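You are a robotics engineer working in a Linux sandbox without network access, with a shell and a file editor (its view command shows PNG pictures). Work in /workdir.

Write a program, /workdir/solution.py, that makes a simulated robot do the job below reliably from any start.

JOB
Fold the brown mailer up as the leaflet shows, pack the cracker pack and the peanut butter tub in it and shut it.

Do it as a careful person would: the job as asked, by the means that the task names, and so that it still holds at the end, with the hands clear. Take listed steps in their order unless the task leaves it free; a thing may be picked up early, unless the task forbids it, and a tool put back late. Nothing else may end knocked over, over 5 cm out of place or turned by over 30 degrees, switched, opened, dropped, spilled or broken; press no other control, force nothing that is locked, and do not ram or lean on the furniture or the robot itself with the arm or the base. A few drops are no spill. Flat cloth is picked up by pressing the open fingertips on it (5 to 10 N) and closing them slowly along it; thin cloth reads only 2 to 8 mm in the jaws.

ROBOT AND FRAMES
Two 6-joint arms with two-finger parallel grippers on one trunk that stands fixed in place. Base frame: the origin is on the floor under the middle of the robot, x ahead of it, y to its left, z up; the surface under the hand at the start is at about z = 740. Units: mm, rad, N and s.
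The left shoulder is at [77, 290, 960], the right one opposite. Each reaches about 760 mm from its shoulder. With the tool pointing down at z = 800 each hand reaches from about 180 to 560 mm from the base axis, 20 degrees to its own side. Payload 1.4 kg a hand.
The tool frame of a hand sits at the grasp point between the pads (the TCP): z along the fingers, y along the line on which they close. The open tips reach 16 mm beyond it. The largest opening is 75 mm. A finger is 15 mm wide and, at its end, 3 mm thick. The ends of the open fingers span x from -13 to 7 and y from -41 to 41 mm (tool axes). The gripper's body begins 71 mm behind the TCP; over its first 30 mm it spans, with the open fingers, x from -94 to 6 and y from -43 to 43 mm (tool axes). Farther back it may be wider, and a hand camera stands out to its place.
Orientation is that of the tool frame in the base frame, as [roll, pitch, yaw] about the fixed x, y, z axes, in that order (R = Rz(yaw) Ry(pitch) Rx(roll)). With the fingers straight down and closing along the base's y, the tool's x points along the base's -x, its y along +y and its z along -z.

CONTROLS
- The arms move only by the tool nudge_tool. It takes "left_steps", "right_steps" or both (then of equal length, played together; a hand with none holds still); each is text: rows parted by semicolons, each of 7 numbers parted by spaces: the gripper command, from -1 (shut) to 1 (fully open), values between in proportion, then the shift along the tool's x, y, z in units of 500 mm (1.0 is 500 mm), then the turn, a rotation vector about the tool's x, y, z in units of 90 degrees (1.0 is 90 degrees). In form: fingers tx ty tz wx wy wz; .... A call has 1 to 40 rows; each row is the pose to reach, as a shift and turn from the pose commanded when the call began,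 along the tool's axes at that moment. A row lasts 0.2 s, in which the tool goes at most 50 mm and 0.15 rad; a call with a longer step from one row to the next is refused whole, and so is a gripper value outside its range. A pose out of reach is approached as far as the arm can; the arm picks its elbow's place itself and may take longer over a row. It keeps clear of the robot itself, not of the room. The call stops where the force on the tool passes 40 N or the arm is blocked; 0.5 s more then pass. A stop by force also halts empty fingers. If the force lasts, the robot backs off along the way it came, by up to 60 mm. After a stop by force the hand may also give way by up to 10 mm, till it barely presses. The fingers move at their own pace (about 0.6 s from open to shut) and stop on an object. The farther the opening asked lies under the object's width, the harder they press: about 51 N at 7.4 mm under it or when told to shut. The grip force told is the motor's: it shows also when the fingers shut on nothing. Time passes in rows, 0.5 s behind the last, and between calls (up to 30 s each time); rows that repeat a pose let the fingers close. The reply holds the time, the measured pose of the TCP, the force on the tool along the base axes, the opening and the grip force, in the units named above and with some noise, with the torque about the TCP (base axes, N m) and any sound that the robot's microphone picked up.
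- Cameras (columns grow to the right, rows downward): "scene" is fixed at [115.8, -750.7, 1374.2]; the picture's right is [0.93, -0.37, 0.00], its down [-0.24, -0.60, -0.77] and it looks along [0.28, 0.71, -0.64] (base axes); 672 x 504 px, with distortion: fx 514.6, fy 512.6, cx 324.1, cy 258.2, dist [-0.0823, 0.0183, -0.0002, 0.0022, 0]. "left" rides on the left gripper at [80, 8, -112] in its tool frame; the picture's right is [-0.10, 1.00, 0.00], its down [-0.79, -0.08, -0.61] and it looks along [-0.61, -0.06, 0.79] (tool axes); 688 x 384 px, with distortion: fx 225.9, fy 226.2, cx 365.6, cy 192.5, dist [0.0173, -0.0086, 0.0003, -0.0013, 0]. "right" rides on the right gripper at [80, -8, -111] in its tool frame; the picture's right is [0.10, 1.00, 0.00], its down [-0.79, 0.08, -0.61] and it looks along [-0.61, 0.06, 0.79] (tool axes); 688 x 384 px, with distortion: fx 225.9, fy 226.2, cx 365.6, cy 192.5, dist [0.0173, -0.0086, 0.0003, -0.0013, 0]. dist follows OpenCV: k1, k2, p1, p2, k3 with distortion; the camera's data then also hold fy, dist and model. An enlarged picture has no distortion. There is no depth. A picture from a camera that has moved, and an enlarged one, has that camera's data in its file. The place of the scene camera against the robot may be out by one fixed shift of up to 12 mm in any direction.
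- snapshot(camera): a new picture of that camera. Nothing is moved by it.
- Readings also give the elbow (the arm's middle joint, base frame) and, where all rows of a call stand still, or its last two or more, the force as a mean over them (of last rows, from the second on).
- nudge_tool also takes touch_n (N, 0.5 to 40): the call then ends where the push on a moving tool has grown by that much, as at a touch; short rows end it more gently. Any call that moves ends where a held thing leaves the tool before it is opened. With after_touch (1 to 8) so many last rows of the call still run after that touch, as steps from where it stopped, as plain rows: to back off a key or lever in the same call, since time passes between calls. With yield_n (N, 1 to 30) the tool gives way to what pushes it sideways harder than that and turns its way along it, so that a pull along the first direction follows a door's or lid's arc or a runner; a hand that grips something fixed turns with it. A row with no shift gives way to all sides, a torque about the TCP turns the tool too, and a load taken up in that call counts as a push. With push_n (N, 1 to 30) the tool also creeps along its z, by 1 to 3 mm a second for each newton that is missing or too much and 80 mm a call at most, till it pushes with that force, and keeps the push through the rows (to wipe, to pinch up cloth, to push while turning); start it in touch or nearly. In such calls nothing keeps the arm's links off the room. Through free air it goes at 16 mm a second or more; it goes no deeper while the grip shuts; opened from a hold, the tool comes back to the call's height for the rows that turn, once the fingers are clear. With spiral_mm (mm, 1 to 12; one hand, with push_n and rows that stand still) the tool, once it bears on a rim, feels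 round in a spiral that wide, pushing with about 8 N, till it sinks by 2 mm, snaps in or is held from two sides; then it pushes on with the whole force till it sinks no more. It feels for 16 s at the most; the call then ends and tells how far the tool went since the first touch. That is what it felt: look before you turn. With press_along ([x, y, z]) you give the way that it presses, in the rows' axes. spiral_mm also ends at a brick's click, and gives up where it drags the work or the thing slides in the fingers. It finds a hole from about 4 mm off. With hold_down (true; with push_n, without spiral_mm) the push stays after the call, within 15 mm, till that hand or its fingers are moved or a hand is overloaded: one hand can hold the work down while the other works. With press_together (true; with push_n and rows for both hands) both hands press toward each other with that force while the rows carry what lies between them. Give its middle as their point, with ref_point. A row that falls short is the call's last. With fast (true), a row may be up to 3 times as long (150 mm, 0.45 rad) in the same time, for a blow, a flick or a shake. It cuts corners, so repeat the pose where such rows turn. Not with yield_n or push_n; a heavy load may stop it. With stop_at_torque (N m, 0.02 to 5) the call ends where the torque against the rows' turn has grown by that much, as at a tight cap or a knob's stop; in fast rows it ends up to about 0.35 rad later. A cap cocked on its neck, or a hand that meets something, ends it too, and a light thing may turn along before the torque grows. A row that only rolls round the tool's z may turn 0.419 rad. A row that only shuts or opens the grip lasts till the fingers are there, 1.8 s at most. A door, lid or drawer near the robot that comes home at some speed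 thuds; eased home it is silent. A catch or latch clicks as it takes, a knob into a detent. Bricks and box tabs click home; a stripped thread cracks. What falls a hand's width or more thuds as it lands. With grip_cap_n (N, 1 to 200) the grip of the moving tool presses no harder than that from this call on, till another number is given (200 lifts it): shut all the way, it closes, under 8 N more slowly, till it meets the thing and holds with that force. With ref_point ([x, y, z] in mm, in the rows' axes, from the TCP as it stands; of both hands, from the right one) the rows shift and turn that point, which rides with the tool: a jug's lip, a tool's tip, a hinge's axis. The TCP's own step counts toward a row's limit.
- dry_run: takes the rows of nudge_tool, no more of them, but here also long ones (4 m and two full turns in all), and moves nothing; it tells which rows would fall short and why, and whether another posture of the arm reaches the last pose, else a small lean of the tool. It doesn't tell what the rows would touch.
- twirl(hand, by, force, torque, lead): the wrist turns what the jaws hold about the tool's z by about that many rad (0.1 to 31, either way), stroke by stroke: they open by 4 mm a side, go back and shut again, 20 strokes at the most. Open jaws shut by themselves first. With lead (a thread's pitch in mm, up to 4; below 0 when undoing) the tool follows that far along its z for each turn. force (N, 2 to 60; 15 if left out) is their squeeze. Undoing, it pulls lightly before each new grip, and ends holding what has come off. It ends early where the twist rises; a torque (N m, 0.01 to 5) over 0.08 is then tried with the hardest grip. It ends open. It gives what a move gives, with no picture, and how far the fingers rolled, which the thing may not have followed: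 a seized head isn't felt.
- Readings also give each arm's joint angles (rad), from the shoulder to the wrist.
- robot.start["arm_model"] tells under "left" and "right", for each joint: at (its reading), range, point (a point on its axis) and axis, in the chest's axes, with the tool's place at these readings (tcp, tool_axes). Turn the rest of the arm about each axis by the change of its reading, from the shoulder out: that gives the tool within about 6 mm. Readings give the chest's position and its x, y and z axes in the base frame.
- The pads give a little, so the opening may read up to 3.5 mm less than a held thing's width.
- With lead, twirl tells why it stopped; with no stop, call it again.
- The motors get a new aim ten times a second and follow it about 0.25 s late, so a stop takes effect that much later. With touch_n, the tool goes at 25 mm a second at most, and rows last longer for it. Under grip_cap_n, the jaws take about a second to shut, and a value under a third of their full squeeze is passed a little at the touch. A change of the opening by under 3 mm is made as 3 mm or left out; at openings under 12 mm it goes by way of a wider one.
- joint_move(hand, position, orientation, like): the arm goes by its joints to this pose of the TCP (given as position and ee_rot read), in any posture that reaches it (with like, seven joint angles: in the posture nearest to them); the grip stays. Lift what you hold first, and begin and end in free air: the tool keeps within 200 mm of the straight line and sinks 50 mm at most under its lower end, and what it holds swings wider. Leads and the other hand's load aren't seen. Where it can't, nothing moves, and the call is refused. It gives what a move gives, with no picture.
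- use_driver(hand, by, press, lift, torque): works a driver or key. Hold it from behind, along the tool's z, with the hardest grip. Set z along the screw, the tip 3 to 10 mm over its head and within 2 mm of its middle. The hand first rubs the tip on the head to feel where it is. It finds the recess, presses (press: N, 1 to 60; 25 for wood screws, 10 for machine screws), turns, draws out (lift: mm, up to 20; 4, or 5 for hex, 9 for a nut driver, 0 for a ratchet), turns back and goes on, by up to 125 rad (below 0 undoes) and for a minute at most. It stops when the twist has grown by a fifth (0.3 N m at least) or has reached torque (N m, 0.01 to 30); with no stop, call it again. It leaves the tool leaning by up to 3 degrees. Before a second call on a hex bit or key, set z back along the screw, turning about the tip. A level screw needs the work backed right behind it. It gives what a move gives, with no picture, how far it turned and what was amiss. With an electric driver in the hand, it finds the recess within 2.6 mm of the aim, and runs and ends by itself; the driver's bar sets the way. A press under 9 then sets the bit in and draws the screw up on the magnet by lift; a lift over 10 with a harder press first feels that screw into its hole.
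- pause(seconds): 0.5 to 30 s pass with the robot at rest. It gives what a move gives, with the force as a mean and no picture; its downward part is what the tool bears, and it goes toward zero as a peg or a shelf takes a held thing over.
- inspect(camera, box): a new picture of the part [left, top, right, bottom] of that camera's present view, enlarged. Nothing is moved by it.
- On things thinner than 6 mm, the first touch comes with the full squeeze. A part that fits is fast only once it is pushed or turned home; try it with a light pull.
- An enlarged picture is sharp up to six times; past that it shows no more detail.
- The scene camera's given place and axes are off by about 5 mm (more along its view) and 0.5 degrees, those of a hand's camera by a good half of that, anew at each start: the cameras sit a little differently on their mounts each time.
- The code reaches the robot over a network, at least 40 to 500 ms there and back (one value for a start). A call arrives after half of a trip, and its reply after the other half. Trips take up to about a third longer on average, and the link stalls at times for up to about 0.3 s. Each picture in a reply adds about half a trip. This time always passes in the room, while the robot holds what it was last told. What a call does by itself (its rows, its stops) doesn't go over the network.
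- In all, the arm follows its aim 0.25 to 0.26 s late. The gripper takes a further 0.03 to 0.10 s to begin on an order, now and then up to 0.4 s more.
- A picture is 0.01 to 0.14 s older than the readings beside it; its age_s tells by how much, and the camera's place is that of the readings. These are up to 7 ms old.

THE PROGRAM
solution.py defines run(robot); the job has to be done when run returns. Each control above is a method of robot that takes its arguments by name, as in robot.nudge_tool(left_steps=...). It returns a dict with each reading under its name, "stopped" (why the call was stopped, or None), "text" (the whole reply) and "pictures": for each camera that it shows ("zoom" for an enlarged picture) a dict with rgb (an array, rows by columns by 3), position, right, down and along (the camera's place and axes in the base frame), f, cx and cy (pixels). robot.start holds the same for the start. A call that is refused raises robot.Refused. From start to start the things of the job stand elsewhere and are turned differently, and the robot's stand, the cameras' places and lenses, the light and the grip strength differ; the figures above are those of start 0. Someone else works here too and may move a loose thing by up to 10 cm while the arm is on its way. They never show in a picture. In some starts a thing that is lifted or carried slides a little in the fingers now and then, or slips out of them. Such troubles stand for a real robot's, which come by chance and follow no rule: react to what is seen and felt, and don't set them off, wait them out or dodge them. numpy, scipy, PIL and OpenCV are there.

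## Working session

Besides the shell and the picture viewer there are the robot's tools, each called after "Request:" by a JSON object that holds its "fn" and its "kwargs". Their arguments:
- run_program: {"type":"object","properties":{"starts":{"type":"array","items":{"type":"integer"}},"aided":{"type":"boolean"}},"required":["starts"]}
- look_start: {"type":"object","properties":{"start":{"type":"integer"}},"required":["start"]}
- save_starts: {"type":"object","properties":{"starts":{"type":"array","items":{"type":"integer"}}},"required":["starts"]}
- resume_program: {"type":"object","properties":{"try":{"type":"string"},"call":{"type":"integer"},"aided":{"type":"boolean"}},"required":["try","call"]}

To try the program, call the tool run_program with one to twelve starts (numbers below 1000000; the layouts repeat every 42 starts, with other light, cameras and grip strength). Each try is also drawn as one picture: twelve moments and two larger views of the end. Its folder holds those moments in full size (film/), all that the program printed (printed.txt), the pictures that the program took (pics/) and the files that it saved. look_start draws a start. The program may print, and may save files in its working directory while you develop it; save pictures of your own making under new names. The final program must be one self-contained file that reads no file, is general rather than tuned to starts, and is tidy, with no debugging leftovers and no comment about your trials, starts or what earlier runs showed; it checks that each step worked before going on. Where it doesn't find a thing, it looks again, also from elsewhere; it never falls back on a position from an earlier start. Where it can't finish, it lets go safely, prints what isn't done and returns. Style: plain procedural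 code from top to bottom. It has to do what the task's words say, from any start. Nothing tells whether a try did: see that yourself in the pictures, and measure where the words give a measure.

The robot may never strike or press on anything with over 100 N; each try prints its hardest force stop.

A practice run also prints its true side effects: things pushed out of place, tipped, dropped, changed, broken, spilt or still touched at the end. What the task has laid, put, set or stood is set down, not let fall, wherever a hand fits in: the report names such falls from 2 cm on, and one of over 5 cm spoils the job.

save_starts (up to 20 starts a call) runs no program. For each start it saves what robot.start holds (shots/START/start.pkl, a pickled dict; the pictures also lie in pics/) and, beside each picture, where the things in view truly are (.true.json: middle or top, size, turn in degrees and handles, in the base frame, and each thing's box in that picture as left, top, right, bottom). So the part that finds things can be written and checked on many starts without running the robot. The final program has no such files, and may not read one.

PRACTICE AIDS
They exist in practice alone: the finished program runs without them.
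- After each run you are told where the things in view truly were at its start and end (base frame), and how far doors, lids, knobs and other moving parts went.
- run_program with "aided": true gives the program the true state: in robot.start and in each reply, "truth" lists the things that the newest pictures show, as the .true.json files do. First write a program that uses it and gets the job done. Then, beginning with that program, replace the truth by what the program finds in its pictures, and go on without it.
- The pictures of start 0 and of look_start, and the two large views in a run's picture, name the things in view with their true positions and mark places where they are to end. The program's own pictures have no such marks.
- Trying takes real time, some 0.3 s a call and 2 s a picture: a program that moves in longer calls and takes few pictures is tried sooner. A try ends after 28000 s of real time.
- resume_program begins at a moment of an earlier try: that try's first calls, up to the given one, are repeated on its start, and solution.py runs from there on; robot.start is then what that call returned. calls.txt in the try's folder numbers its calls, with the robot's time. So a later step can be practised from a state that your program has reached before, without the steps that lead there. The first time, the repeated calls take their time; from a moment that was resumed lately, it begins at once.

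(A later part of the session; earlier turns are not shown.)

```bash
cd /workdir; cat src/d_arm.py src/e_look.py
```

```text
# ---------------------------------------------------------------- the arms
# state['x'] holds all that is estimated from pictures, state['P'] its covariance: for each arm its joint offsets,
# sag, joint gains, base and camera mount errors; the scene camera's error; the mailer's x, y and turn.

JOINT_RANGE = np.array([[-2.58, 2.58], [-1.535, 2.059], [0.035, 3.054], [-1.535, 1.535], [0.035, 3.106], [-2.059, 2.059]])
JOINT_STIFFNESS = np.array([80, 80, 80, 10, 10, 10.0])
LINK_WEIGHT = np.array([14.4, 9.6, 4.6, 3.9, 7.8])
STRAIGHT_ELBOW = 0.45
WRIST_TO_TCP = np.array([44.0, 0.0, 166.3])
BLOCK = {'left': slice(0, 30), 'right': slice(30, 60), 'scene': slice(60, 66), 'mailer': slice(66, 69)}
MM_DEG = np.array([1, 1, 1, np.pi / 180, np.pi / 180, np.pi / 180])
ARM_MEAN = np.r_[np.zeros(6), 0, 0.05, 0.12, 0.4, 0.4, 0.4, np.zeros(18)]
ARM_SPREAD = np.r_[1, 1.5, 1.5, 3, 2.5, 3.5, 0.01, 0.08, 0.1, 0.4, 0.6, 0.6, 0.5, 0.4, 0.6, 0.6, 0.4, 0.2,
                   4, 4, 3, 0.4, 0.7, 0.1, 2, 2, 2, 0.3, 0.3, 0.3]


class Failure(Exception):
    pass


def arm_chain(hand, q):
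    """The tool's pose at joint angles q, with a point on each joint's axis and that axis."""
    s = SIDE[hand]
    R, p, points, axes = np.eye(3), np.array([60, 300 * s, 960.0]), [], []
    for link, axis, angle in (((0, 0, 0), (0, 0, -s), q[0]), ((20, 0, 0), (0, 1, 0), q[1]),
                              ((0, 0, 264), (0, 1, 0), q[2]), ((-60, 0, 245), (0, 1, 0), q[3] - np.pi / 2),
                              ((74, 0, 0), (0, 0, s), q[4] - np.pi / 2), ((0, 0, 0), (-s, 0, 0), q[5])):
        p = p + R @ link
        points.append(p)
        axes.append(R @ axis)
        R = R @ spin(np.multiply(axis, angle))
    R = R @ [[0, 0, 1], [0, 1, 0], [-1, 0, 0]]
    return pose(p + R @ WRIST_TO_TCP, R), np.array(points), np.array(axes)


def joints_for(hand, T):
    """Joint angles that give the tool pose T, or come as near as the arm's length allows."""
    s = SIDE[hand]
    wrist = T[:3, 3] - T[:3, :3] @ WRIST_TO_TCP - (60, 300 * s, 960)
    heading = np.arctan2(wrist[1], wrist[0])
    R = spin([0, 0, -heading]) @ T[:3, :3]
    pitch, swing = np.arctan2(-R[2, 2], R[0, 2]), np.arcsin(np.clip(R[1, 2], -1, 1))
    across = (spin([0, pitch, 0]) @ spin([0, 0, swing])).T @ R[:, 1]
    out, up = np.hypot(*wrist[:2]) - 20 - 74 * np.cos(pitch), wrist[2] + 74 * np.sin(pitch)
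    upper, fore = 264.0, np.hypot(245, 60)
    elbow = np.arccos(np.clip((out ** 2 + up ** 2 - upper ** 2 - fore ** 2) / (2 * upper * fore), -1, 0.99))
    shoulder = np.arctan2(out, up) - np.arctan2(fore * np.sin(elbow), upper + fore * np.cos(elbow))
    elbow += np.arctan2(60, 245)
    return np.array([-s * heading, shoulder, elbow, pitch - shoulder - elbow + np.pi / 2, np.pi / 2 + s * swing,
                     -s * np.arctan2(across[2], across[1])])


def joint_margin(hand, T):
    q = joints_for(hand, T)
    return min((q - JOINT_RANGE[:, 0]).min(), (JOINT_RANGE[:, 1] - q).min(), q[2] - STRAIGHT_ELBOW)


def joint_errors(hand, q, errors):
    T, p, axes = arm_chain(hand, q)
    centres = np.array([(p[1] + p[2]) / 2, (p[2] + p[3]) / 2, (p[3] + p[4]) / 2, p[4], carry(T, (-30, 0, -100))])
    lever = (centres[None] - p[:, None]) / 1000
    load = np.triu(lever[..., 0] * axes[:, 1:2] - lever[..., 1] * axes[:, :1], -1) @ LINK_WEIGHT
    return np.radians(errors[0] + errors[1] * load + errors[2] * (q - (0.5, 0.5, 1.5, 0.8, 1.5, 0.5)))


def base_error(hand, errors):
    base = pose((60, 300 * SIDE[hand], 960))
    return base @ untwist(errors[3] * MM_DEG) @ inverse(base)


def true_tool(hand, reading, x=None):
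    """Where the tool truly is when the robot reads this pose."""
    errors, q = (state['x'] if x is None else x)[BLOCK[hand]].reshape(5, 6), joints_for(hand, reading)
    return base_error(hand, errors) @ arm_chain(hand, q + joint_errors(hand, q, errors))[0]


def reading_for(hand, T):
    """The pose to command so that the tool truly gets to T."""
    errors = state['x'][BLOCK[hand]].reshape(5, 6)
    goal = joints_for(hand, inverse(base_error(hand, errors)) @ T)
    q = goal - joint_errors(hand, goal - joint_errors(hand, goal, errors), errors)
    return arm_chain(hand, np.clip(q, JOINT_RANGE[:, 0] + 0.015, JOINT_RANGE[:, 1] - 0.015))[0]


def pressing(hand, T, force, point=TIP):
    """The pose to aim at so that the soft arm, held at T, pushes with this force (base axes) at a point of the tool."""
    q = joints_for(hand, T)
    _, points, axes = arm_chain(hand, q)
    torques = np.cross(axes, (carry(T, point) - points) / 1000) @ force
    return arm_chain(hand, q + torques / JOINT_STIFFNESS)[0]


def reading(hand):
    reply = state['reply']
    return pose(reply[hand + '_position'], Rotation.from_euler('xyz', reply[hand + '_ee_rot']).as_matrix())


def tool(hand):
    return true_tool(hand, reading(hand))


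def aimed(hand):
    return true_tool(hand, state['command'][hand])


def begin(robot):
    state.update(robot=robot, reply=robot.start, opening={hand: 75.0 for hand in HANDS}, folds={}, unsure=set(),
                 x=np.r_[ARM_MEAN, ARM_MEAN, np.zeros(6), 360, 0, 0], random=np.random.default_rng(0),
                 P=np.diag(np.r_[ARM_SPREAD, ARM_SPREAD, 8, 8, 8, 0.5, 0.5, 0.5, 70, 90, 30] ** 2))
    state['command'] = {hand: reading(hand) for hand in HANDS}
    state['mount'] = {hand: inverse(reading(hand)) @ given_pose(robot.start['pictures'][hand]) for hand in HANDS}


# ---------------------------------------------------------------- moving

def on_the_way(hand, A, B, share):
    """A pose on the straight line from A to B; wide turns are made as the joints would make them."""
    T = between(A, B, share)
    if apart(A, B)[1] > 0.5 and share < 1:
        T[:3, :3] = arm_chain(hand, (1 - share) * joints_for(hand, A) + share * joints_for(hand, B))[0][:3, :3]
    return T


def plan_rows(paths, step):
    """One command and opening a row, taking the hands together through their lists of true poses and openings."""
    rows = {hand: [(state['command'][hand], state['opening'][hand])] for hand in paths}
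    at = {hand: (aimed(hand), state['opening'][hand]) for hand in paths}
    for k in range(max(len(path) for path in paths.values())):
        to = {hand: path[min(k, len(path) - 1)] for hand, path in paths.items()}
        gaps = np.array([apart(at[hand][0], to[hand][0]) for hand in paths])
        count = max(1, int(np.ceil((gaps / (step, min(0.13, step / 100))).max() - 0.01)))
        for share in np.arange(1, count + 1) / count:
            goals = {hand: reading_for(hand, on_the_way(hand, at[hand][0], to[hand][0], share)) for hand in paths}
            parts = int(max(np.divide(apart(rows[hand][-1][0], T), (48, 0.145)).max() for hand, T in goals.items())) + 1
            for hand, T in goals.items():
                opening = at[hand][1] + share * (to[hand][1] - at[hand][1])
                rows[hand] += [(between(rows[hand][-1][0], T, (i + 1) / parts), opening) for i in range(parts)]
        at = to
    return {hand: line[1:] for hand, line in rows.items()}


def with_openings(hand, path):
    """A pose, or a list of poses and (pose, opening) pairs, as a list of pairs."""
    opening, pairs = state['opening'][hand], []
    for item in path if isinstance(path, list) else [path]:
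        T, opening = item if isinstance(item, tuple) else (item, opening)
        pairs.append((T, opening))
    return pairs


def play(rows, options):
    """Sends up to 40 rows for each hand. Gives the number of rows that were played before any stop."""
    steps = {}
    for hand, line in rows.items():
        back = inverse(state['command'][hand])
        numbers = [np.r_[opening / 37.5 - 1, twist(back @ T) / np.repeat([500, np.pi / 2], 3)] for T, opening in line]
        steps[hand + '_steps'] = '; '.join(' '.join('%.5f' % n for n in row) for row in numbers)
    reply = state['reply'] = state['robot'].nudge_tool(**steps, **options)
    last = re.search(r'(?:stopped in|as far as the arm can:) row (\d+)', (reply['stopped'] or '') + reply['text'])
    done = int(last[1]) if last else len(line)
    for hand, line in rows.items():
        state['command'][hand], state['opening'][hand] = line[done - 1]
    for hand in HANDS:
        if reply['stopped'] or hand + ' hand out of reach' in reply['text']:
            state['command'][hand] = reading(hand)
            state['unsure'].add(hand)
    return done


def move(paths, step=40.0, **options):
    """Plays a path for each hand named, in steps of so many millimetres. Gives False if a hand was blocked."""
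    rows = plan_rows({hand: with_openings(hand, path) for hand, path in paths.items()}, step)
    waiting = {hand: (state['command'][hand], state['opening'][hand]) for hand in HANDS if hand not in paths}
    while len(next(iter(rows.values()))):
        done = play({hand: line[:40] for hand, line in rows.items()}, options)
        rows = {hand: line[done:] for hand, line in rows.items()}
        stopped = state['reply']['stopped']
        blocked = bool(stopped) and 'held thing' not in stopped or 'would meet' in state['reply']['text']
        if stopped or 'out of reach' in state['reply']['text']:
            goals = {**(waiting if stopped else {}), **{hand: line[0] for hand, line in rows.items() if line and not blocked}}
            if goals:
                play(plan_rows({hand: [(true_tool(hand, T), opening)] for hand, (T, opening) in goals.items()}, 10), {})
        if blocked:
            return False
    return True


def resync(hands):
    """After a stop the robot's command is only known roughly; in free air a move by the joints sets it anew."""
    for hand in hands:
        T = state['command'][hand]
        if hand in state['unsure'] or apart(T, reading(hand))[0] > 10:
            try:
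                state['reply'] = state['robot'].joint_move(
                    hand=hand, position=T[:3, 3].tolist(), like=list(state['reply'][hand + '_joint angles']),
                    orientation=Rotation.from_matrix(T[:3, :3]).as_euler('xyz').tolist())
                state['unsure'].discard(hand)
            except state['robot'].Refused:
                pass


def set_grip(hand, opening, newtons=200):
    """Opens or shuts a hand where it stands, and gives the opening that it then reads."""
    move({hand: [(aimed(hand), opening)] * 5}, grip_cap_n=newtons)
    return state['reply'][hand + '_opening']


def settle(goals, tolerance=1.5, tries=3):
    """Works off the joints' friction: corrects the aim till the fingertips stand at their goals."""
    for _ in range(tries):
        misses = {hand: carry(goal, TIP) - carry(tool(hand), TIP) for hand, goal in goals.items()}
        off = {hand: miss for hand, miss in misses.items() if np.linalg.norm(miss) > tolerance}
        if not off:
            return
        move({hand: pose(0.8 * np.clip(miss, -8, 8)) @ aimed(hand) for hand, miss in off.items()})

# ---------------------------------------------------------------- keeping track of the mailer

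def mailer_pose(x=None):
    east, north, heading = (state['x'] if x is None else x)[BLOCK['mailer']]
    return pose((east, north, TABLE), spin([0, 0, np.radians(heading)]))


def camera_pose(view, x=None):
    x, camera = state['x'] if x is None else x, view['camera']
    if camera == 'scene':
        return view['pose'] @ untwist(x[BLOCK['scene']] * MM_DEG)
    mount = state['mount'][camera]
    return true_tool(camera, view['pose'] @ inverse(mount), x) @ mount @ untwist(x[BLOCK[camera]][24:] * MM_DEG)


def mailer_in(view, x=None):
    return inverse(camera_pose(view, x)) @ mailer_pose(x)


def arm_parts(hand):
    """Convex pieces of a whole arm, in the base frame."""
    T = tool(hand)
    points = arm_chain(hand, joints_for(hand, T))[1]
    cube = np.array([(a, b, c) for a in (-1, 1) for b in (-1, 1) for c in (-1, 1)]) * 38.0
    links = [np.vstack([a + cube, b + cube]) for a, b in zip(points[:4], points[1:5])]
    return [carry(T, part) for part in hand_parts(state['reply'][hand + '_opening'])] + links


def open_view(picture, camera):
    """A prepared picture in which the robot's own parts are marked as hidden."""
    view = dict(prepare(picture), camera=camera)
    back = inverse(camera_pose(view))
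    for hand in HANDS:
        if hand == camera:
            mount = inverse(state['mount'][hand])
            parts = [carry(mount, part) for part in hand_parts(state['reply'][hand + '_opening'])]
        else:
            parts = [carry(back, part) for part in arm_parts(hand)]
        hide(view, parts, int(view['K'][0, 0] / (32 if hand == camera else 100)))
    return view


def take_view(camera):
    return open_view(state['robot'].snapshot(camera=camera)['pictures'][camera], camera)


def expectation(view):
    """The mailer's expected pose in the camera's frame, its slopes by the estimate, and the covariance of its error."""
    x, expected = state['x'], mailer_in(view)
    slopes = np.zeros((6, len(x)))
    for k in np.r_[BLOCK[view['camera']], BLOCK['mailer']]:
        slopes[:, k] = twist(inverse(expected) @ mailer_in(view, x + 0.01 * (np.arange(len(x)) == k))) / 0.01
    noise = np.diag((np.array([0.4, 0.4, 0.4, 0.05, 0.05, 0.05]) * MM_DEG) ** 2)
    if view['camera'] != 'scene':
        wrist = np.vstack([np.cross(np.eye(3), -inverse(expected)[:3, 3]).T, np.eye(3)])
        noise += wrist @ wrist.T * np.radians(0.2) ** 2
    return expected, slopes, slopes @ state['P'] @ slopes.T + noise


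def search_poses(view, expected, folds, spread, count=3):
    """The few most promising shifts and turns of the mailer within a wide spread."""
    root, random = np.linalg.cholesky(spread), state['random']
    points, shrink = random.normal(size=(3000, 6)) * 1.2, 0.3
    for blur in (7, 4, 2):
        changes = np.tile(np.eye(4), (len(points), 1, 1))
        changes[:, :3, 3], changes[:, :3, :3] = points @ root.T[:, :3], Rotation.from_rotvec(points @ root.T[:, 3:]).as_matrix()
        scores = rate_poses(view, expected, folds, changes, blur)
        scores = scores / (abs(scores).max() + 1e-9) - 0.006 * (points ** 2).sum(1)
        if blur > 2:
            points = np.repeat(points[np.argsort(-scores)[:40]], 40, axis=0) + shrink * random.normal(size=(1600, 6))
            shrink *= 0.4
    return points[best_few(scores, points, count, 0.6)] @ root.T


def match_view(view, doubts=None):
    """Fits the mailer to a view. doubts: the creases to be measured, each with the spread of its angle."""
    doubts, folds = doubts or {}, state['folds']
    expected, slopes, spread = expectation(view)
    prior = np.diag(np.r_[np.zeros(6), [d ** -2.0 for d in doubts.values()]])
    prior[:6, :6] = np.linalg.inv(spread)
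    blur = view['K'][0, 0] * np.sqrt(np.trace(spread[:3, :3])) / np.linalg.norm(expected[:3, 3])
    starts = [np.zeros(6)] + (list(search_poses(view, expected, folds, spread)) if blur > 4 else [])
    matches = []
    for start in starts:
        found, angles, information = fit_mailer(view, expected, folds, list(doubts), prior,
                                                np.r_[start, np.zeros(len(doubts))])
        strength, weight, panel = edge_support(view, found, angles)
        change = twist(inverse(expected) @ found)
        surprise = change @ prior[:6, :6] @ change
        matches.append({'score': strength @ weight - 0.5 * surprise, 'support': strength @ weight / (weight.sum() + 10),
                        'surprise': surprise, 'pose': found, 'folds': angles, 'change': change, 'slopes': slopes,
                        'spread': spread, 'left_over': np.linalg.inv(information + prior), 'doubts': doubts})
    return max(matches, key=lambda match: match['score'])


def absorb(match):
    """Takes a match into the estimate."""
    gain = state['P'] @ match['slopes'].T @ np.linalg.inv(match['spread'])
    state['x'] = state['x'] + gain @ match['change']
    state['P'] = state['P'] - gain @ (match['spread'] - match['left_over'][:6, :6]) @ gain.T
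    state['folds'] = match['folds']


def loosen(shift, degrees):
    """The mailer may have moved by about this much."""
    block = BLOCK['mailer']
    state['P'][block, block] += np.diag([shift ** 2, shift ** 2, degrees ** 2])


def forget_mailer(place, spread):
    block = BLOCK['mailer']
    state['x'][block], state['P'][block], state['P'][:, block] = place, 0, 0
    state['P'][block, block] = np.diag(np.square(spread))


def search_blank(view):
    """The best match of the flat blank anywhere in front of the robot, and the place that it started from."""
    grid = np.array([(x, y) for x in range(230, 500, 10) for y in range(-230, 231, 10)], float)
    found = []
    for heading in range(-56, 57, 7):
        forget_mailer((360, 0, heading), (1, 1, 1))
        changes = inverse(mailer_pose()) @ [pose((x, y, TABLE), mailer_pose()[:3, :3]) for x, y in grid]
        scores = rate_poses(view, mailer_in(view), {}, changes, 6)
        found += [(scores[k], *grid[k], heading) for k in best_few(scores, grid, 3, 35)]
    found = np.array(found)
    matches = []
    for k in best_few(found[:, 0], found[:, 1:] * (1, 1, 3), 5, 40):
        forget_mailer(found[k, 1:], (18, 18, 5))
        matches.append((match_view(view), found[k, 1:]))
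    return max(matches, key=lambda pair: pair[0]['score'])
```

```bash
cd /workdir; cat src/f_hands.py src/g_survey.py src/h_walls.py
```

```text
# ---------------------------------------------------------------- hand poses and plain moves

def other(hand):
    return HANDS[1 - HANDS.index(hand)]


def spot(hand, u, w, z, yaw=0.0, out=0.0, lean=0.0, frame=None):
    """The pose with the fingertips at u, w (towards the hand's own side) and z of the mailer.

    In degrees: yaw turns the fingers' heel inwards, out tips the hand to its own side, lean tips it to the robot.
    """
    s = SIDE[hand]
    R = turn('zyx', -s * yaw, -lean, -s * out) @ DOWN
    return (mailer_pose() if frame is None else frame) @ pose(np.array([u, s * w, z]) - R @ TIP, R)


def tip_place(hand):
    """The fingertips' u, w and z."""
    return carry(inverse(mailer_pose()) @ tool(hand), TIP) * (1, SIDE[hand], 1)


def raised(T, height):
    return pose((0, 0, height)) @ T


def within_reach(hand, T):
    """T, tipped about the fingertips towards the shoulder as far as the arm needs."""
    tip = carry(T, TIP)
    axis = np.cross(tip - (60, 300 * SIDE[hand], 0), (0, 0, 1))
    for degrees in range(0, 50, 3):
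        tipped = pose(tip, spin(np.radians(degrees) * axis / np.linalg.norm(axis))) @ pose(-tip) @ T
        if joint_margin(hand, tipped) > 0.12:
            break
    return tipped


def parked(hand):
    return spot(hand, 300, 330, 150, yaw=30, frame=pose((0, 0, TABLE)))


def backed(T, distance):
    return T @ pose((0, 0, -distance))


def pushing(hand, T, force):
    """The aim for pushing at T with a force given along u, w and z."""
    return pressing(hand, T, mailer_pose()[:3, :3] @ np.multiply(force, (1, SIDE[hand], 1)))


def press_down(goals, newtons):
    """Lands the fingertips gently on their places and leaves them pressing there."""
    move({hand: raised(T, 18) for hand, T in goals.items()}, step=25)
    move({hand: [T, pressing(hand, T, (0, 0, -newtons))] for hand, T in goals.items()}, step=6)


def lift_off(hands, height):
    move({hand: [tool(hand), raised(tool(hand), 12), raised(tool(hand), height)] for hand in hands}, step=20)


def let_go(hand, opening):
    """Takes the load off the arm, so that it doesn't spring away, and opens the hand."""
    move({hand: [tool(hand)] * 2}, step=8)
    set_grip(hand, opening)

# ---------------------------------------------------------------- finding and placing the blank

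def look(camera, doubts=None):
    match = match_view(take_view(camera), doubts)
    good = match['support'] > 0.33 and match['surprise'] < 40
    if good:
        absorb(match)
    return good


def find_blank():
    table = pose((0, 0, TABLE))
    for x, y, yaw in ((330, 130, 35), (300, 200, 60), (380, 110, 15)):
        move({hand: (spot(hand, x, y, 170, yaw, frame=table), 0) for hand in HANDS})
        views = [take_view(camera) for camera in HANDS]
        match, place = max((search_blank(view) for view in views), key=lambda pair: pair[0]['score'])
        forget_mailer(place, (18, 18, 5))
        absorb(match)
        checks = [match_view(view) for view in views]
        if min(check['support'] for check in checks) > 0.3:
            for view in views:
                absorb(match_view(view))
            return
        state['x'][:60], state['P'] = np.r_[ARM_MEAN, ARM_MEAN], np.diag(np.r_[ARM_SPREAD, ARM_SPREAD, np.ones(9)] ** 2)
    raise Failure('the mailer was not found')


def survey(poses):
    """Looks at the flat blank from several poses, which also tells how far off the arms' readings are."""
    for u, w, z, yaw, out, lean in poses:
        frame = pose(mailer_pose()[:3, 3])
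        move({hand: within_reach(hand, spot(hand, u, w, z, yaw, out, lean, frame)) for hand in HANDS})
        for hand in HANDS:
            look(hand)


def slide_mailer(goal, holds, newtons=4.0):
    """Drags the mailer under both hands' fingertips to goal (x, y, turn)."""
    start = state['x'][BLOCK['mailer']].copy()
    frames = [pose((x, y, TABLE), turn('z', heading)) for x, y, heading in np.linspace(start, goal, 6)]
    paths = {}
    for hand in HANDS:
        u, w, yaw, out = holds
        places = [carry(frame, (u, SIDE[hand] * w, CARD)) for frame in frames]
        paths[hand] = [within_reach(hand, spot(hand, 0, 0, 0, yaw, out, frame=pose(place))) for place in places]
    move({hand: raised(path[0], 60) for hand, path in paths.items()})
    press_down({hand: path[0] for hand, path in paths.items()}, newtons)
    pulls = {hand: carry(path[-1], TIP) - carry(path[-2], TIP) for hand, path in paths.items()}
    move({hand: [pressing(hand, T, newtons * (0.6 * pulls[hand] / (np.linalg.norm(pulls[hand]) + 0.5) - (0, 0, 1)))
                 for T in path[1:]] for hand, path in paths.items()}, step=12)
    tips = [carry(tool(hand), TIP) for hand in HANDS]
    lift_off(HANDS, 60)
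    across = tips[0] - tips[1]
    heading = np.arctan2(-across[0], across[1])
    centre = np.mean(tips, 0)[:2] - holds[0] * np.array([np.cos(heading), np.sin(heading)])
    forget_mailer((*centre, np.degrees(heading)), (7, 7, 2.5))

# ---------------------------------------------------------------- raising flat panels

def polar(radius, degrees):
    return radius * np.array([np.cos(np.radians(degrees)), np.sin(np.radians(degrees))])


def about_crease(T, name, degrees):
    """T carried round with a panel as that is turned on by so many degrees."""
    _, point, axis, _ = PANELS[name]
    crease = mailer_pose() @ panel_poses(state['folds'])[name] @ pose((*point, CARD / 2))
    return crease @ pose(rotation=spin(np.radians(degrees) * np.r_[axis, 0.0])) @ inverse(crease) @ T


def prise(hand, astride, name, degrees):
    """Lifts a flat panel: one finger presses behind its crease, the other grips its edge, and the wrist turns."""
    place = inverse(mailer_pose()) @ astride
    thumb = min((TIP + (0, 39, 0), TIP - (0, 39, 0)), key=lambda p: np.linalg.norm(carry(place, p)[:2]))
    move({hand: (raised(astride, 90), 75)})
    move({hand: raised(astride, 10)}, step=25)
    settle({hand: raised(astride, 8)}, 1.0)
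    lag = (carry(aimed(hand), TIP) - carry(tool(hand), TIP)) * (1, 1, 0)
    move({hand: [pose(lag) @ astride, pressing(hand, astride, (0, 0, -18), 0.35 * thumb + 0.65 * TIP)]}, step=5)
    set_grip(hand, 50, 12)
    start = pose(carry(tool(hand), TIP) - carry(astride, TIP) + (0, 0, 2)) @ astride
    arc = [about_crease(start, name, angle) for angle in np.linspace(0, degrees, 10)]
    move({hand: [pressing(hand, T, (0, 0, -18), thumb) for T in arc]}, step=6)
    set_grip(hand, 75)
    move({hand: [tool(hand), raised(arc[-2], 22), raised(arc[4], 60), raised(astride, 100)]}, step=15)


def push_over(hand, at, crease, length, start, stiffness, newtons=0, dwell=0):
    """Takes a raised panel by its edge with the pad of one finger and folds it flat onto its neighbour.

    at(s, z) is the hand's pose with the middle of its fingertips s out from the mailer's middle and z high;
    stiffness is the force at the edge for each degree that the crease is strained.
    """
    inward = carry(at(0, 0), TIP) - carry(at(1, 0), TIP)

    def pad_at(s, z, opening, force=(0, 0)):
        return pressing(hand, at(s - opening / 2, z), force[0] * inward - (0, 0, force[1])), opening

    overlap = min(15, length * np.sin(np.radians(start)) - 7)
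    path = []
    for degrees in np.r_[np.linspace(start, 90, 8), 105, 120, 135, 150, 165, 176]:
        spring = stiffness * min(degrees - start, 11 + 0.4 * degrees) * (1 if degrees <= 90 else 1.3)
        force = polar(spring, degrees - 90) + polar(np.interp(degrees, (35, 70), (3.5, 0)), degrees)
        s, z = polar(length, degrees) + (1, -overlap) if degrees <= 90 else polar(length - 16, degrees) + (0, 3)
        path.append(pad_at(crease + s, z, np.interp(degrees, (25, 75), (70, 32)), force))
    s, z = polar(length, start) + (crease + 10, -overlap)
    move({hand: [pad_at(s, 95, 70), pad_at(s, z + 12, 70)]}, step=25)
    move({hand: [pad_at(s, z, 70)] + path}, step=7)
    flat = crease - length + 16
    if newtons:
        move({hand: [pad_at(flat + 4, 5, 32, (0, newtons))] * dwell}, step=6); brief('pressed', hand)
    move({hand: [pad_at(flat, 8, 32), pad_at(flat + 12, 40, 32), pad_at(crease + 8, 60, 50), pad_at(crease + 14, 100, 50)]}, step=15)


def about_back_crease(T, degrees):
    crease = mailer_pose() @ pose((66.5, 0, CARD / 2))
    return crease @ pose(rotation=turn('y', -degrees)) @ inverse(crease) @ T


def on_back_ear(hand, wall, lean):
    """The hand astride a back ear, with the back wall at this angle."""
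    u, z = polar(54, wall + 46) + (66.5, 1.5)
    return spot(hand, u, 105, z, lean=lean)


def take_back_ear(hand, lean):
    wall = state['folds'].get('back', 0.0)
    grasp = on_back_ear(hand, wall, lean)
    move({hand: (raised(grasp, 50), 36)})
    move({hand: grasp}, step=15)
    settle({hand: grasp})
    return set_grip(hand, 0) > 1.2


def turn_back_wall(hand, degrees, newtons):
    """Turns the wall by the ear that the hand holds; the table keeps the floor from turning along."""
    start, change = tool(hand), degrees - state['folds'].get('back', 0.0)
    move({hand: [pressing(hand, about_back_crease(start, angle), (0, 0, -newtons))
                 for angle in np.linspace(0, change + 3, 9)]}, step=6)
    state['folds']['back'] = degrees


def hold_floor(hand, newtons=25):
    hold = spot(hand, 30, 55, CARD, 90, 25)
    move({hand: (raised(hold, 110), 0)})
    press_down({hand: hold}, newtons)


def fold_front_wall(hand, newtons, dwell):
    """Folds the front wall right over onto the floor, from where it springs back to upright."""
    def at(s, z):
        return spot(hand, -s, 65, z, 90, 25)

    push_over(hand, at, 66.5, 68, state['folds']['front'], 0.085, newtons, dwell)


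def on_front_wall(hand, w):
    return spot(hand, -72.5, w, 42, 90, 27, 8)


def hold_front_wall(hand):
    grasp = on_front_wall(hand, 63)
    move({hand: [(raised(grasp, 60), 40), raised(grasp, 35)]})
    move({hand: grasp}, step=15)
    set_grip(hand, 0)
    move({hand: pressing(hand, tool(hand), (0, 0, -10))}, step=8)


def ear_jaws(hand, degrees, z=38):
    """One finger behind a front ear that stands at this angle, the other in front of the wall."""
    w, u = polar(42, degrees) + (105, -72) + polar(6, degrees - 90)
    front = min(u, -86)
    return spot(hand, (u + front) / 2, w, z, 90, 27, 4), u - front


def fold_front_ear(hand):
    """Sweeps a front ear round with one finger and squeezes it against the wall with the other."""
    start = state['folds'][hand + ' front ear'] - 22
    move({hand: [ear_jaws(hand, start, 100), ear_jaws(hand, start, 75)]}, step=30)
    move({hand: [ear_jaws(hand, degrees) for degrees in np.linspace(start, 165, 12)] + [(on_front_wall(hand, 64), 20)]}, step=8)
    return set_grip(hand, 0)


def leave_front_ear(hand):
    move({hand: [(on_front_wall(hand, 64), 0)] + [(on_front_wall(hand, 64), 22)] * 3})
    move({hand: [ear_jaws(hand, degrees) for degrees in (165, 150, 130, 110, 90, 70)] + [ear_jaws(hand, 70, 100)]}, step=12)
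```

```bash
cd /workdir; cat src/i_roll.py src/j_goods.py src/k_lid.py
```

```text
# ---------------------------------------------------------------- rolling the side walls

OUTER, INNER = 1, -1


def finger_at(hand, which, w, z, opening, out, inward=0, down=0):
    """The aim and opening that put the outer or the inner fingertip at w and z, pushing inwards and down."""
    w, z = (w, z) - which * polar(opening / 2, -out)
    force = mailer_pose()[:3, :3] @ (0, -SIDE[hand] * inward, -down)
    return pressing(hand, spot(hand, 8, w, z, 0, out, 25), force, TIP + (0, which * SIDE[hand] * opening / 2, 0)), opening


def finger_place(hand, which):
    tip = TIP + (0, which * SIDE[hand] * state['reply'][hand + '_opening'] / 2, 0)
    return carry(inverse(mailer_pose()) @ tool(hand), tip) * (1, SIDE[hand], 1)


def raise_side(hand):
    """The other hand tips the tray, so that a finger gets under the side's edge and can raise it."""
    keeper = other(hand)
    level, edge = aimed(keeper), mailer_pose() @ pose((0, SIDE[keeper] * 108, 0))
    move({keeper: edge @ pose(rotation=turn('x', 5 * SIDE[hand])) @ inverse(edge) @ level}, step=5)
    move({hand: [finger_at(hand, OUTER, 280, 90, 75, 40), finger_at(hand, OUTER, 275, 22, 75, 40)]}, step=25)
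    move({hand: [finger_at(hand, OUTER, 268, 5, 75, 40), finger_at(hand, OUTER, 234, 5, 75, 40)]}, step=8)
    move({keeper: level, hand: finger_at(hand, OUTER, 234, 18, 75, 40)}, step=5)
    move({hand: [finger_at(hand, OUTER, *polar(radius, degrees) + (108.3, 1.5), 75, out, 3 * np.sin(np.radians(degrees)))
                 for radius, degrees, out in ((127, 22, 40), (124, 45, 40), (114, 65, 35), (100, 80, 27), (90, 89, 20))]}, step=8)


def break_top_crease(hand):
    """Pushes just above the narrow top strip, which a push on the far edge would leave straight."""
    move({hand: raised(aimed(hand), 90 - finger_place(hand, OUTER)[2])}, step=5)
    move({hand: [finger_at(hand, OUTER, w, z, 75, 20, inward, down)
                 for w, z, inward, down in ((105, 88, 6, 6), (101, 86, 8, 12), (96, 83, 7, 14), (92, 77, 4, 15))]}, step=5)
    brief('broken', hand)
    move({hand: [finger_at(hand, OUTER, w, z, 75, out)
                 for w, z, out in ((92, 76, 20), (105, 90, 20), (150, 90, 30), (175, 110, 30), (180, 160, 30))]}, step=12)


def roll_inner_wall(hand):
    """Takes the inner wall over the ears and down with the inner finger, while the outer one meets the outer wall."""
    move({hand: [finger_at(hand, INNER, 200, 160, 40, 35), finger_at(hand, INNER, 190, 100, 40, 35)]}, step=20)
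    for w, z, opening, out, down in (
        (150, 100, 60, 35, 0), (110, 110, 70, 35, 0), (75, 108, 75, 35, 1), (54, 94, 75, 30, 2), (46, 76, 75, 25, 2), (47, 55, 70, 15, 3),
        (55, 37, 60, 5, 3), (66, 24, 48, 0, 3), (75, 17, 38, 0, 3), (84, 16, 28, 0, 0), (92, 17, 19, 0, -2)):
        move({hand: finger_at(hand, INNER, w, z, opening, out, down=down)}, step=7); pr((w,z),hand,-1); print('     ',tab(hand))


def clicks():
    return state['reply']['text'].count('click')


def seat_tabs(hand):
    """Squeezes the double wall till the tabs stand over their slots, then slides the eased grip down."""
    move({hand: [tool(hand)] * 2}, step=8, grip_cap_n=20)
    heard = 0
    for newtons in (22, 5):
        set_grip(hand, 0, newtons)
        heard += clicks(); print(tab(hand), state['reply'][hand + '_opening'])
    move({hand: [pushing(hand, tool(hand), (0, 0, -16))] * 3}, step=4); print(tab(hand))
    return heard + clicks()


def hold_side_wall(hand):
    grasp = spot(hand, 8, 105, 28, lean=22)
    move({hand: [(raised(grasp, 90), 45), raised(grasp, 60)]})
    move({hand: grasp}, step=15)
    set_grip(hand, 0)
    move({hand: pushing(hand, tool(hand), (0, 0, -15))}, step=6)

# ---------------------------------------------------------------- the goods

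PACK, TUB = 'cracker pack', 'peanut butter tub'
RING = np.array([polar(1, degrees) for degrees in range(0, 360, 15)])
# name: outline, the heights between which it shows its colour, the sign of that colour's hue against the table, hand
GOODS = {PACK: (np.array([(56, 28), (-56, 28), (-56, -28), (56, -28.0)]), (0, 19), -1, 'right'),
         TUB: (26 * RING, (17, 24), 1, 'left')}


def footprint(name, place):
    return GOODS[name][0] @ turn('z', place[2])[:2, :2].T + place[:2]


def on_level(view, where, height):
    """Where the rays through these pixels meet the level at this height."""
    T = camera_pose(view)
    rays = np.c_[where, np.ones(len(where))] @ np.linalg.inv(view['K']).T @ T[:3, :3].T
    return T[:2, 3] + rays[:, :2] * ((height - T[2, 3]) / np.minimum(rays[:, 2], -0.05))[:, None]


def fit_good(view, name, contour, base):
    """The place (x, y, turn) that explains an outline in the picture, and the misfit in millimetres."""
    low, high = base + np.array(GOODS[name][1])
    eye, points = camera_pose(view)[:3, 3], on_level(view, contour, high)
    near_hidden = sample(cv2.dilate(view['hidden'], np.ones((5, 5)), borderValue=1), contour, 1.0) > 0.5
    clear = ~near_hidden[(points @ RING.T).argmax(0)]
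    extent = (points @ RING.T).max(0)[clear]

    def misses(place):
        top = footprint(name, place)
        outline = np.vstack([top, eye[:2] + (top - eye[:2]) * (eye[2] - high) / (eye[2] - low)])
        return np.r_[(outline @ RING[clear].T).max(0) + place[3] - extent, 0.7 * place[3], 1e-3 * place[2]]

    if clear.sum() < 14:
        return None, np.inf
    fits = [least_squares(misses, (*points.mean(0), heading, 0), loss='soft_l1') for heading in (-60, 0, 60)]
    best = min(fits, key=lambda fit: fit.cost)
    return best.x[:3], np.sqrt(np.mean(best.fun ** 2))


def spot_good(view, name, base=TABLE):
    """The place of a good that lies on this level in a view, or None."""
    hue, found = GOODS[name][2] * view['hue'], []
    around = cv2.medianBlur(cv2.resize(np.uint8(np.clip(hue * 40 + 128, 0, 255)), None, fx=0.125, fy=0.125), 21)
    contrast = hue - (cv2.resize(around, hue.shape[::-1]) - 128.0) / 40
    for level in (0.45, 0.7, 1.0):
        mask = cv2.morphologyEx(np.uint8((contrast > level) & (view['hidden'] < 0.5)), cv2.MORPH_CLOSE, np.ones((3, 3)))
        for contour in cv2.findContours(mask, cv2.RETR_EXTERNAL, cv2.CHAIN_APPROX_NONE)[0]:
            contour = np.float32(contour[:, 0])
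            size = cv2.contourArea(cv2.convexHull(np.float32(on_level(view, contour, base + 20))))
            if len(contour) > 25 and 0.5 < size / cv2.contourArea(np.float32(GOODS[name][0])) < 2:
                found.append(fit_good(view, name, contour, base))
    place, misfit = min(found + [(None, np.inf)], key=lambda pair: pair[1])
    state['misfit'] = misfit
    return place if misfit < 2.5 else None

# ---------------------------------------------------------------- the lid

def on_panel(hand, name, u, w, tipped, changes=None):
    """The hand astride a panel, its fingertips at u, w of the flat blank, reaching in over the far edge."""
    panel = mailer_pose() @ panel_poses({**state['folds'], **(changes or {})})[name]
    return spot(hand, 0, 0, 0, 90, tipped, frame=panel @ pose((u, SIDE[hand] * w, CARD / 2), turn('y', 90)))


def on_wing(hand, degrees):
    return on_panel(hand, hand + ' wing', 205, 128, 48, {hand + ' wing': degrees})


def take_wings():
    grasps = {hand: on_wing(hand, state['folds'].get(hand + ' wing', 0.0)) for hand in HANDS}
    move({hand: (backed(T, 70), 45) for hand, T in grasps.items()})
    move(grasps, step=15)
    settle(grasps)
    move({hand: [(aimed(hand), 0)] * 5 for hand in HANDS}, grip_cap_n=200)


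def turn_wing(hand, angles, dwell=0):
    path = [on_wing(hand, angle) for angle in angles]
    move({hand: path + path[-1:] * dwell}, step=12)
    state['folds'][hand + ' wing'] = angles[-1]


def on_flap(hand, flap, lid):
    return on_panel(hand, 'flap', 284, 30, 40, {'flap': flap, 'lid': lid})


def lid_frame(degrees):
    """At the lid's hinge: z along the lid, x out of its back."""
    return mailer_pose() @ panel_poses({**state['folds'], 'lid': degrees})['lid'] @ pose((135.5, 0, CARD / 2), turn('y', 90))


def flap_jaws(hand, degrees, behind):
    """The front fingertip on the flap that stands at this angle, the other one so far behind the lid."""
    s, depth = polar(42, degrees) + polar(1.5, degrees - 90)
    return spot(hand, (behind - depth) / 2, 25, 128.5 + s, 90, 38, frame=lid_frame(state['folds']['lid'])), behind + depth


def astride_lid(hand, lid, wing, gap=0):
    """The inner finger behind the lid, the outer one against the outside of a wing at this angle."""
    w, depth = polar(40, wing) + (97, 0) + polar(6, wing - 110)
    yaw = -np.degrees(np.arcsin((depth + 7 + gap) / 75))
    T = spot(hand, 0, 0, 0, yaw, 30, frame=np.eye(4))
    outer = carry(T, TIP + (0, SIDE[hand] * 37.5, 0))
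    return lid_frame(lid) @ pose((-depth, SIDE[hand] * w, 64) - outer) @ T
```

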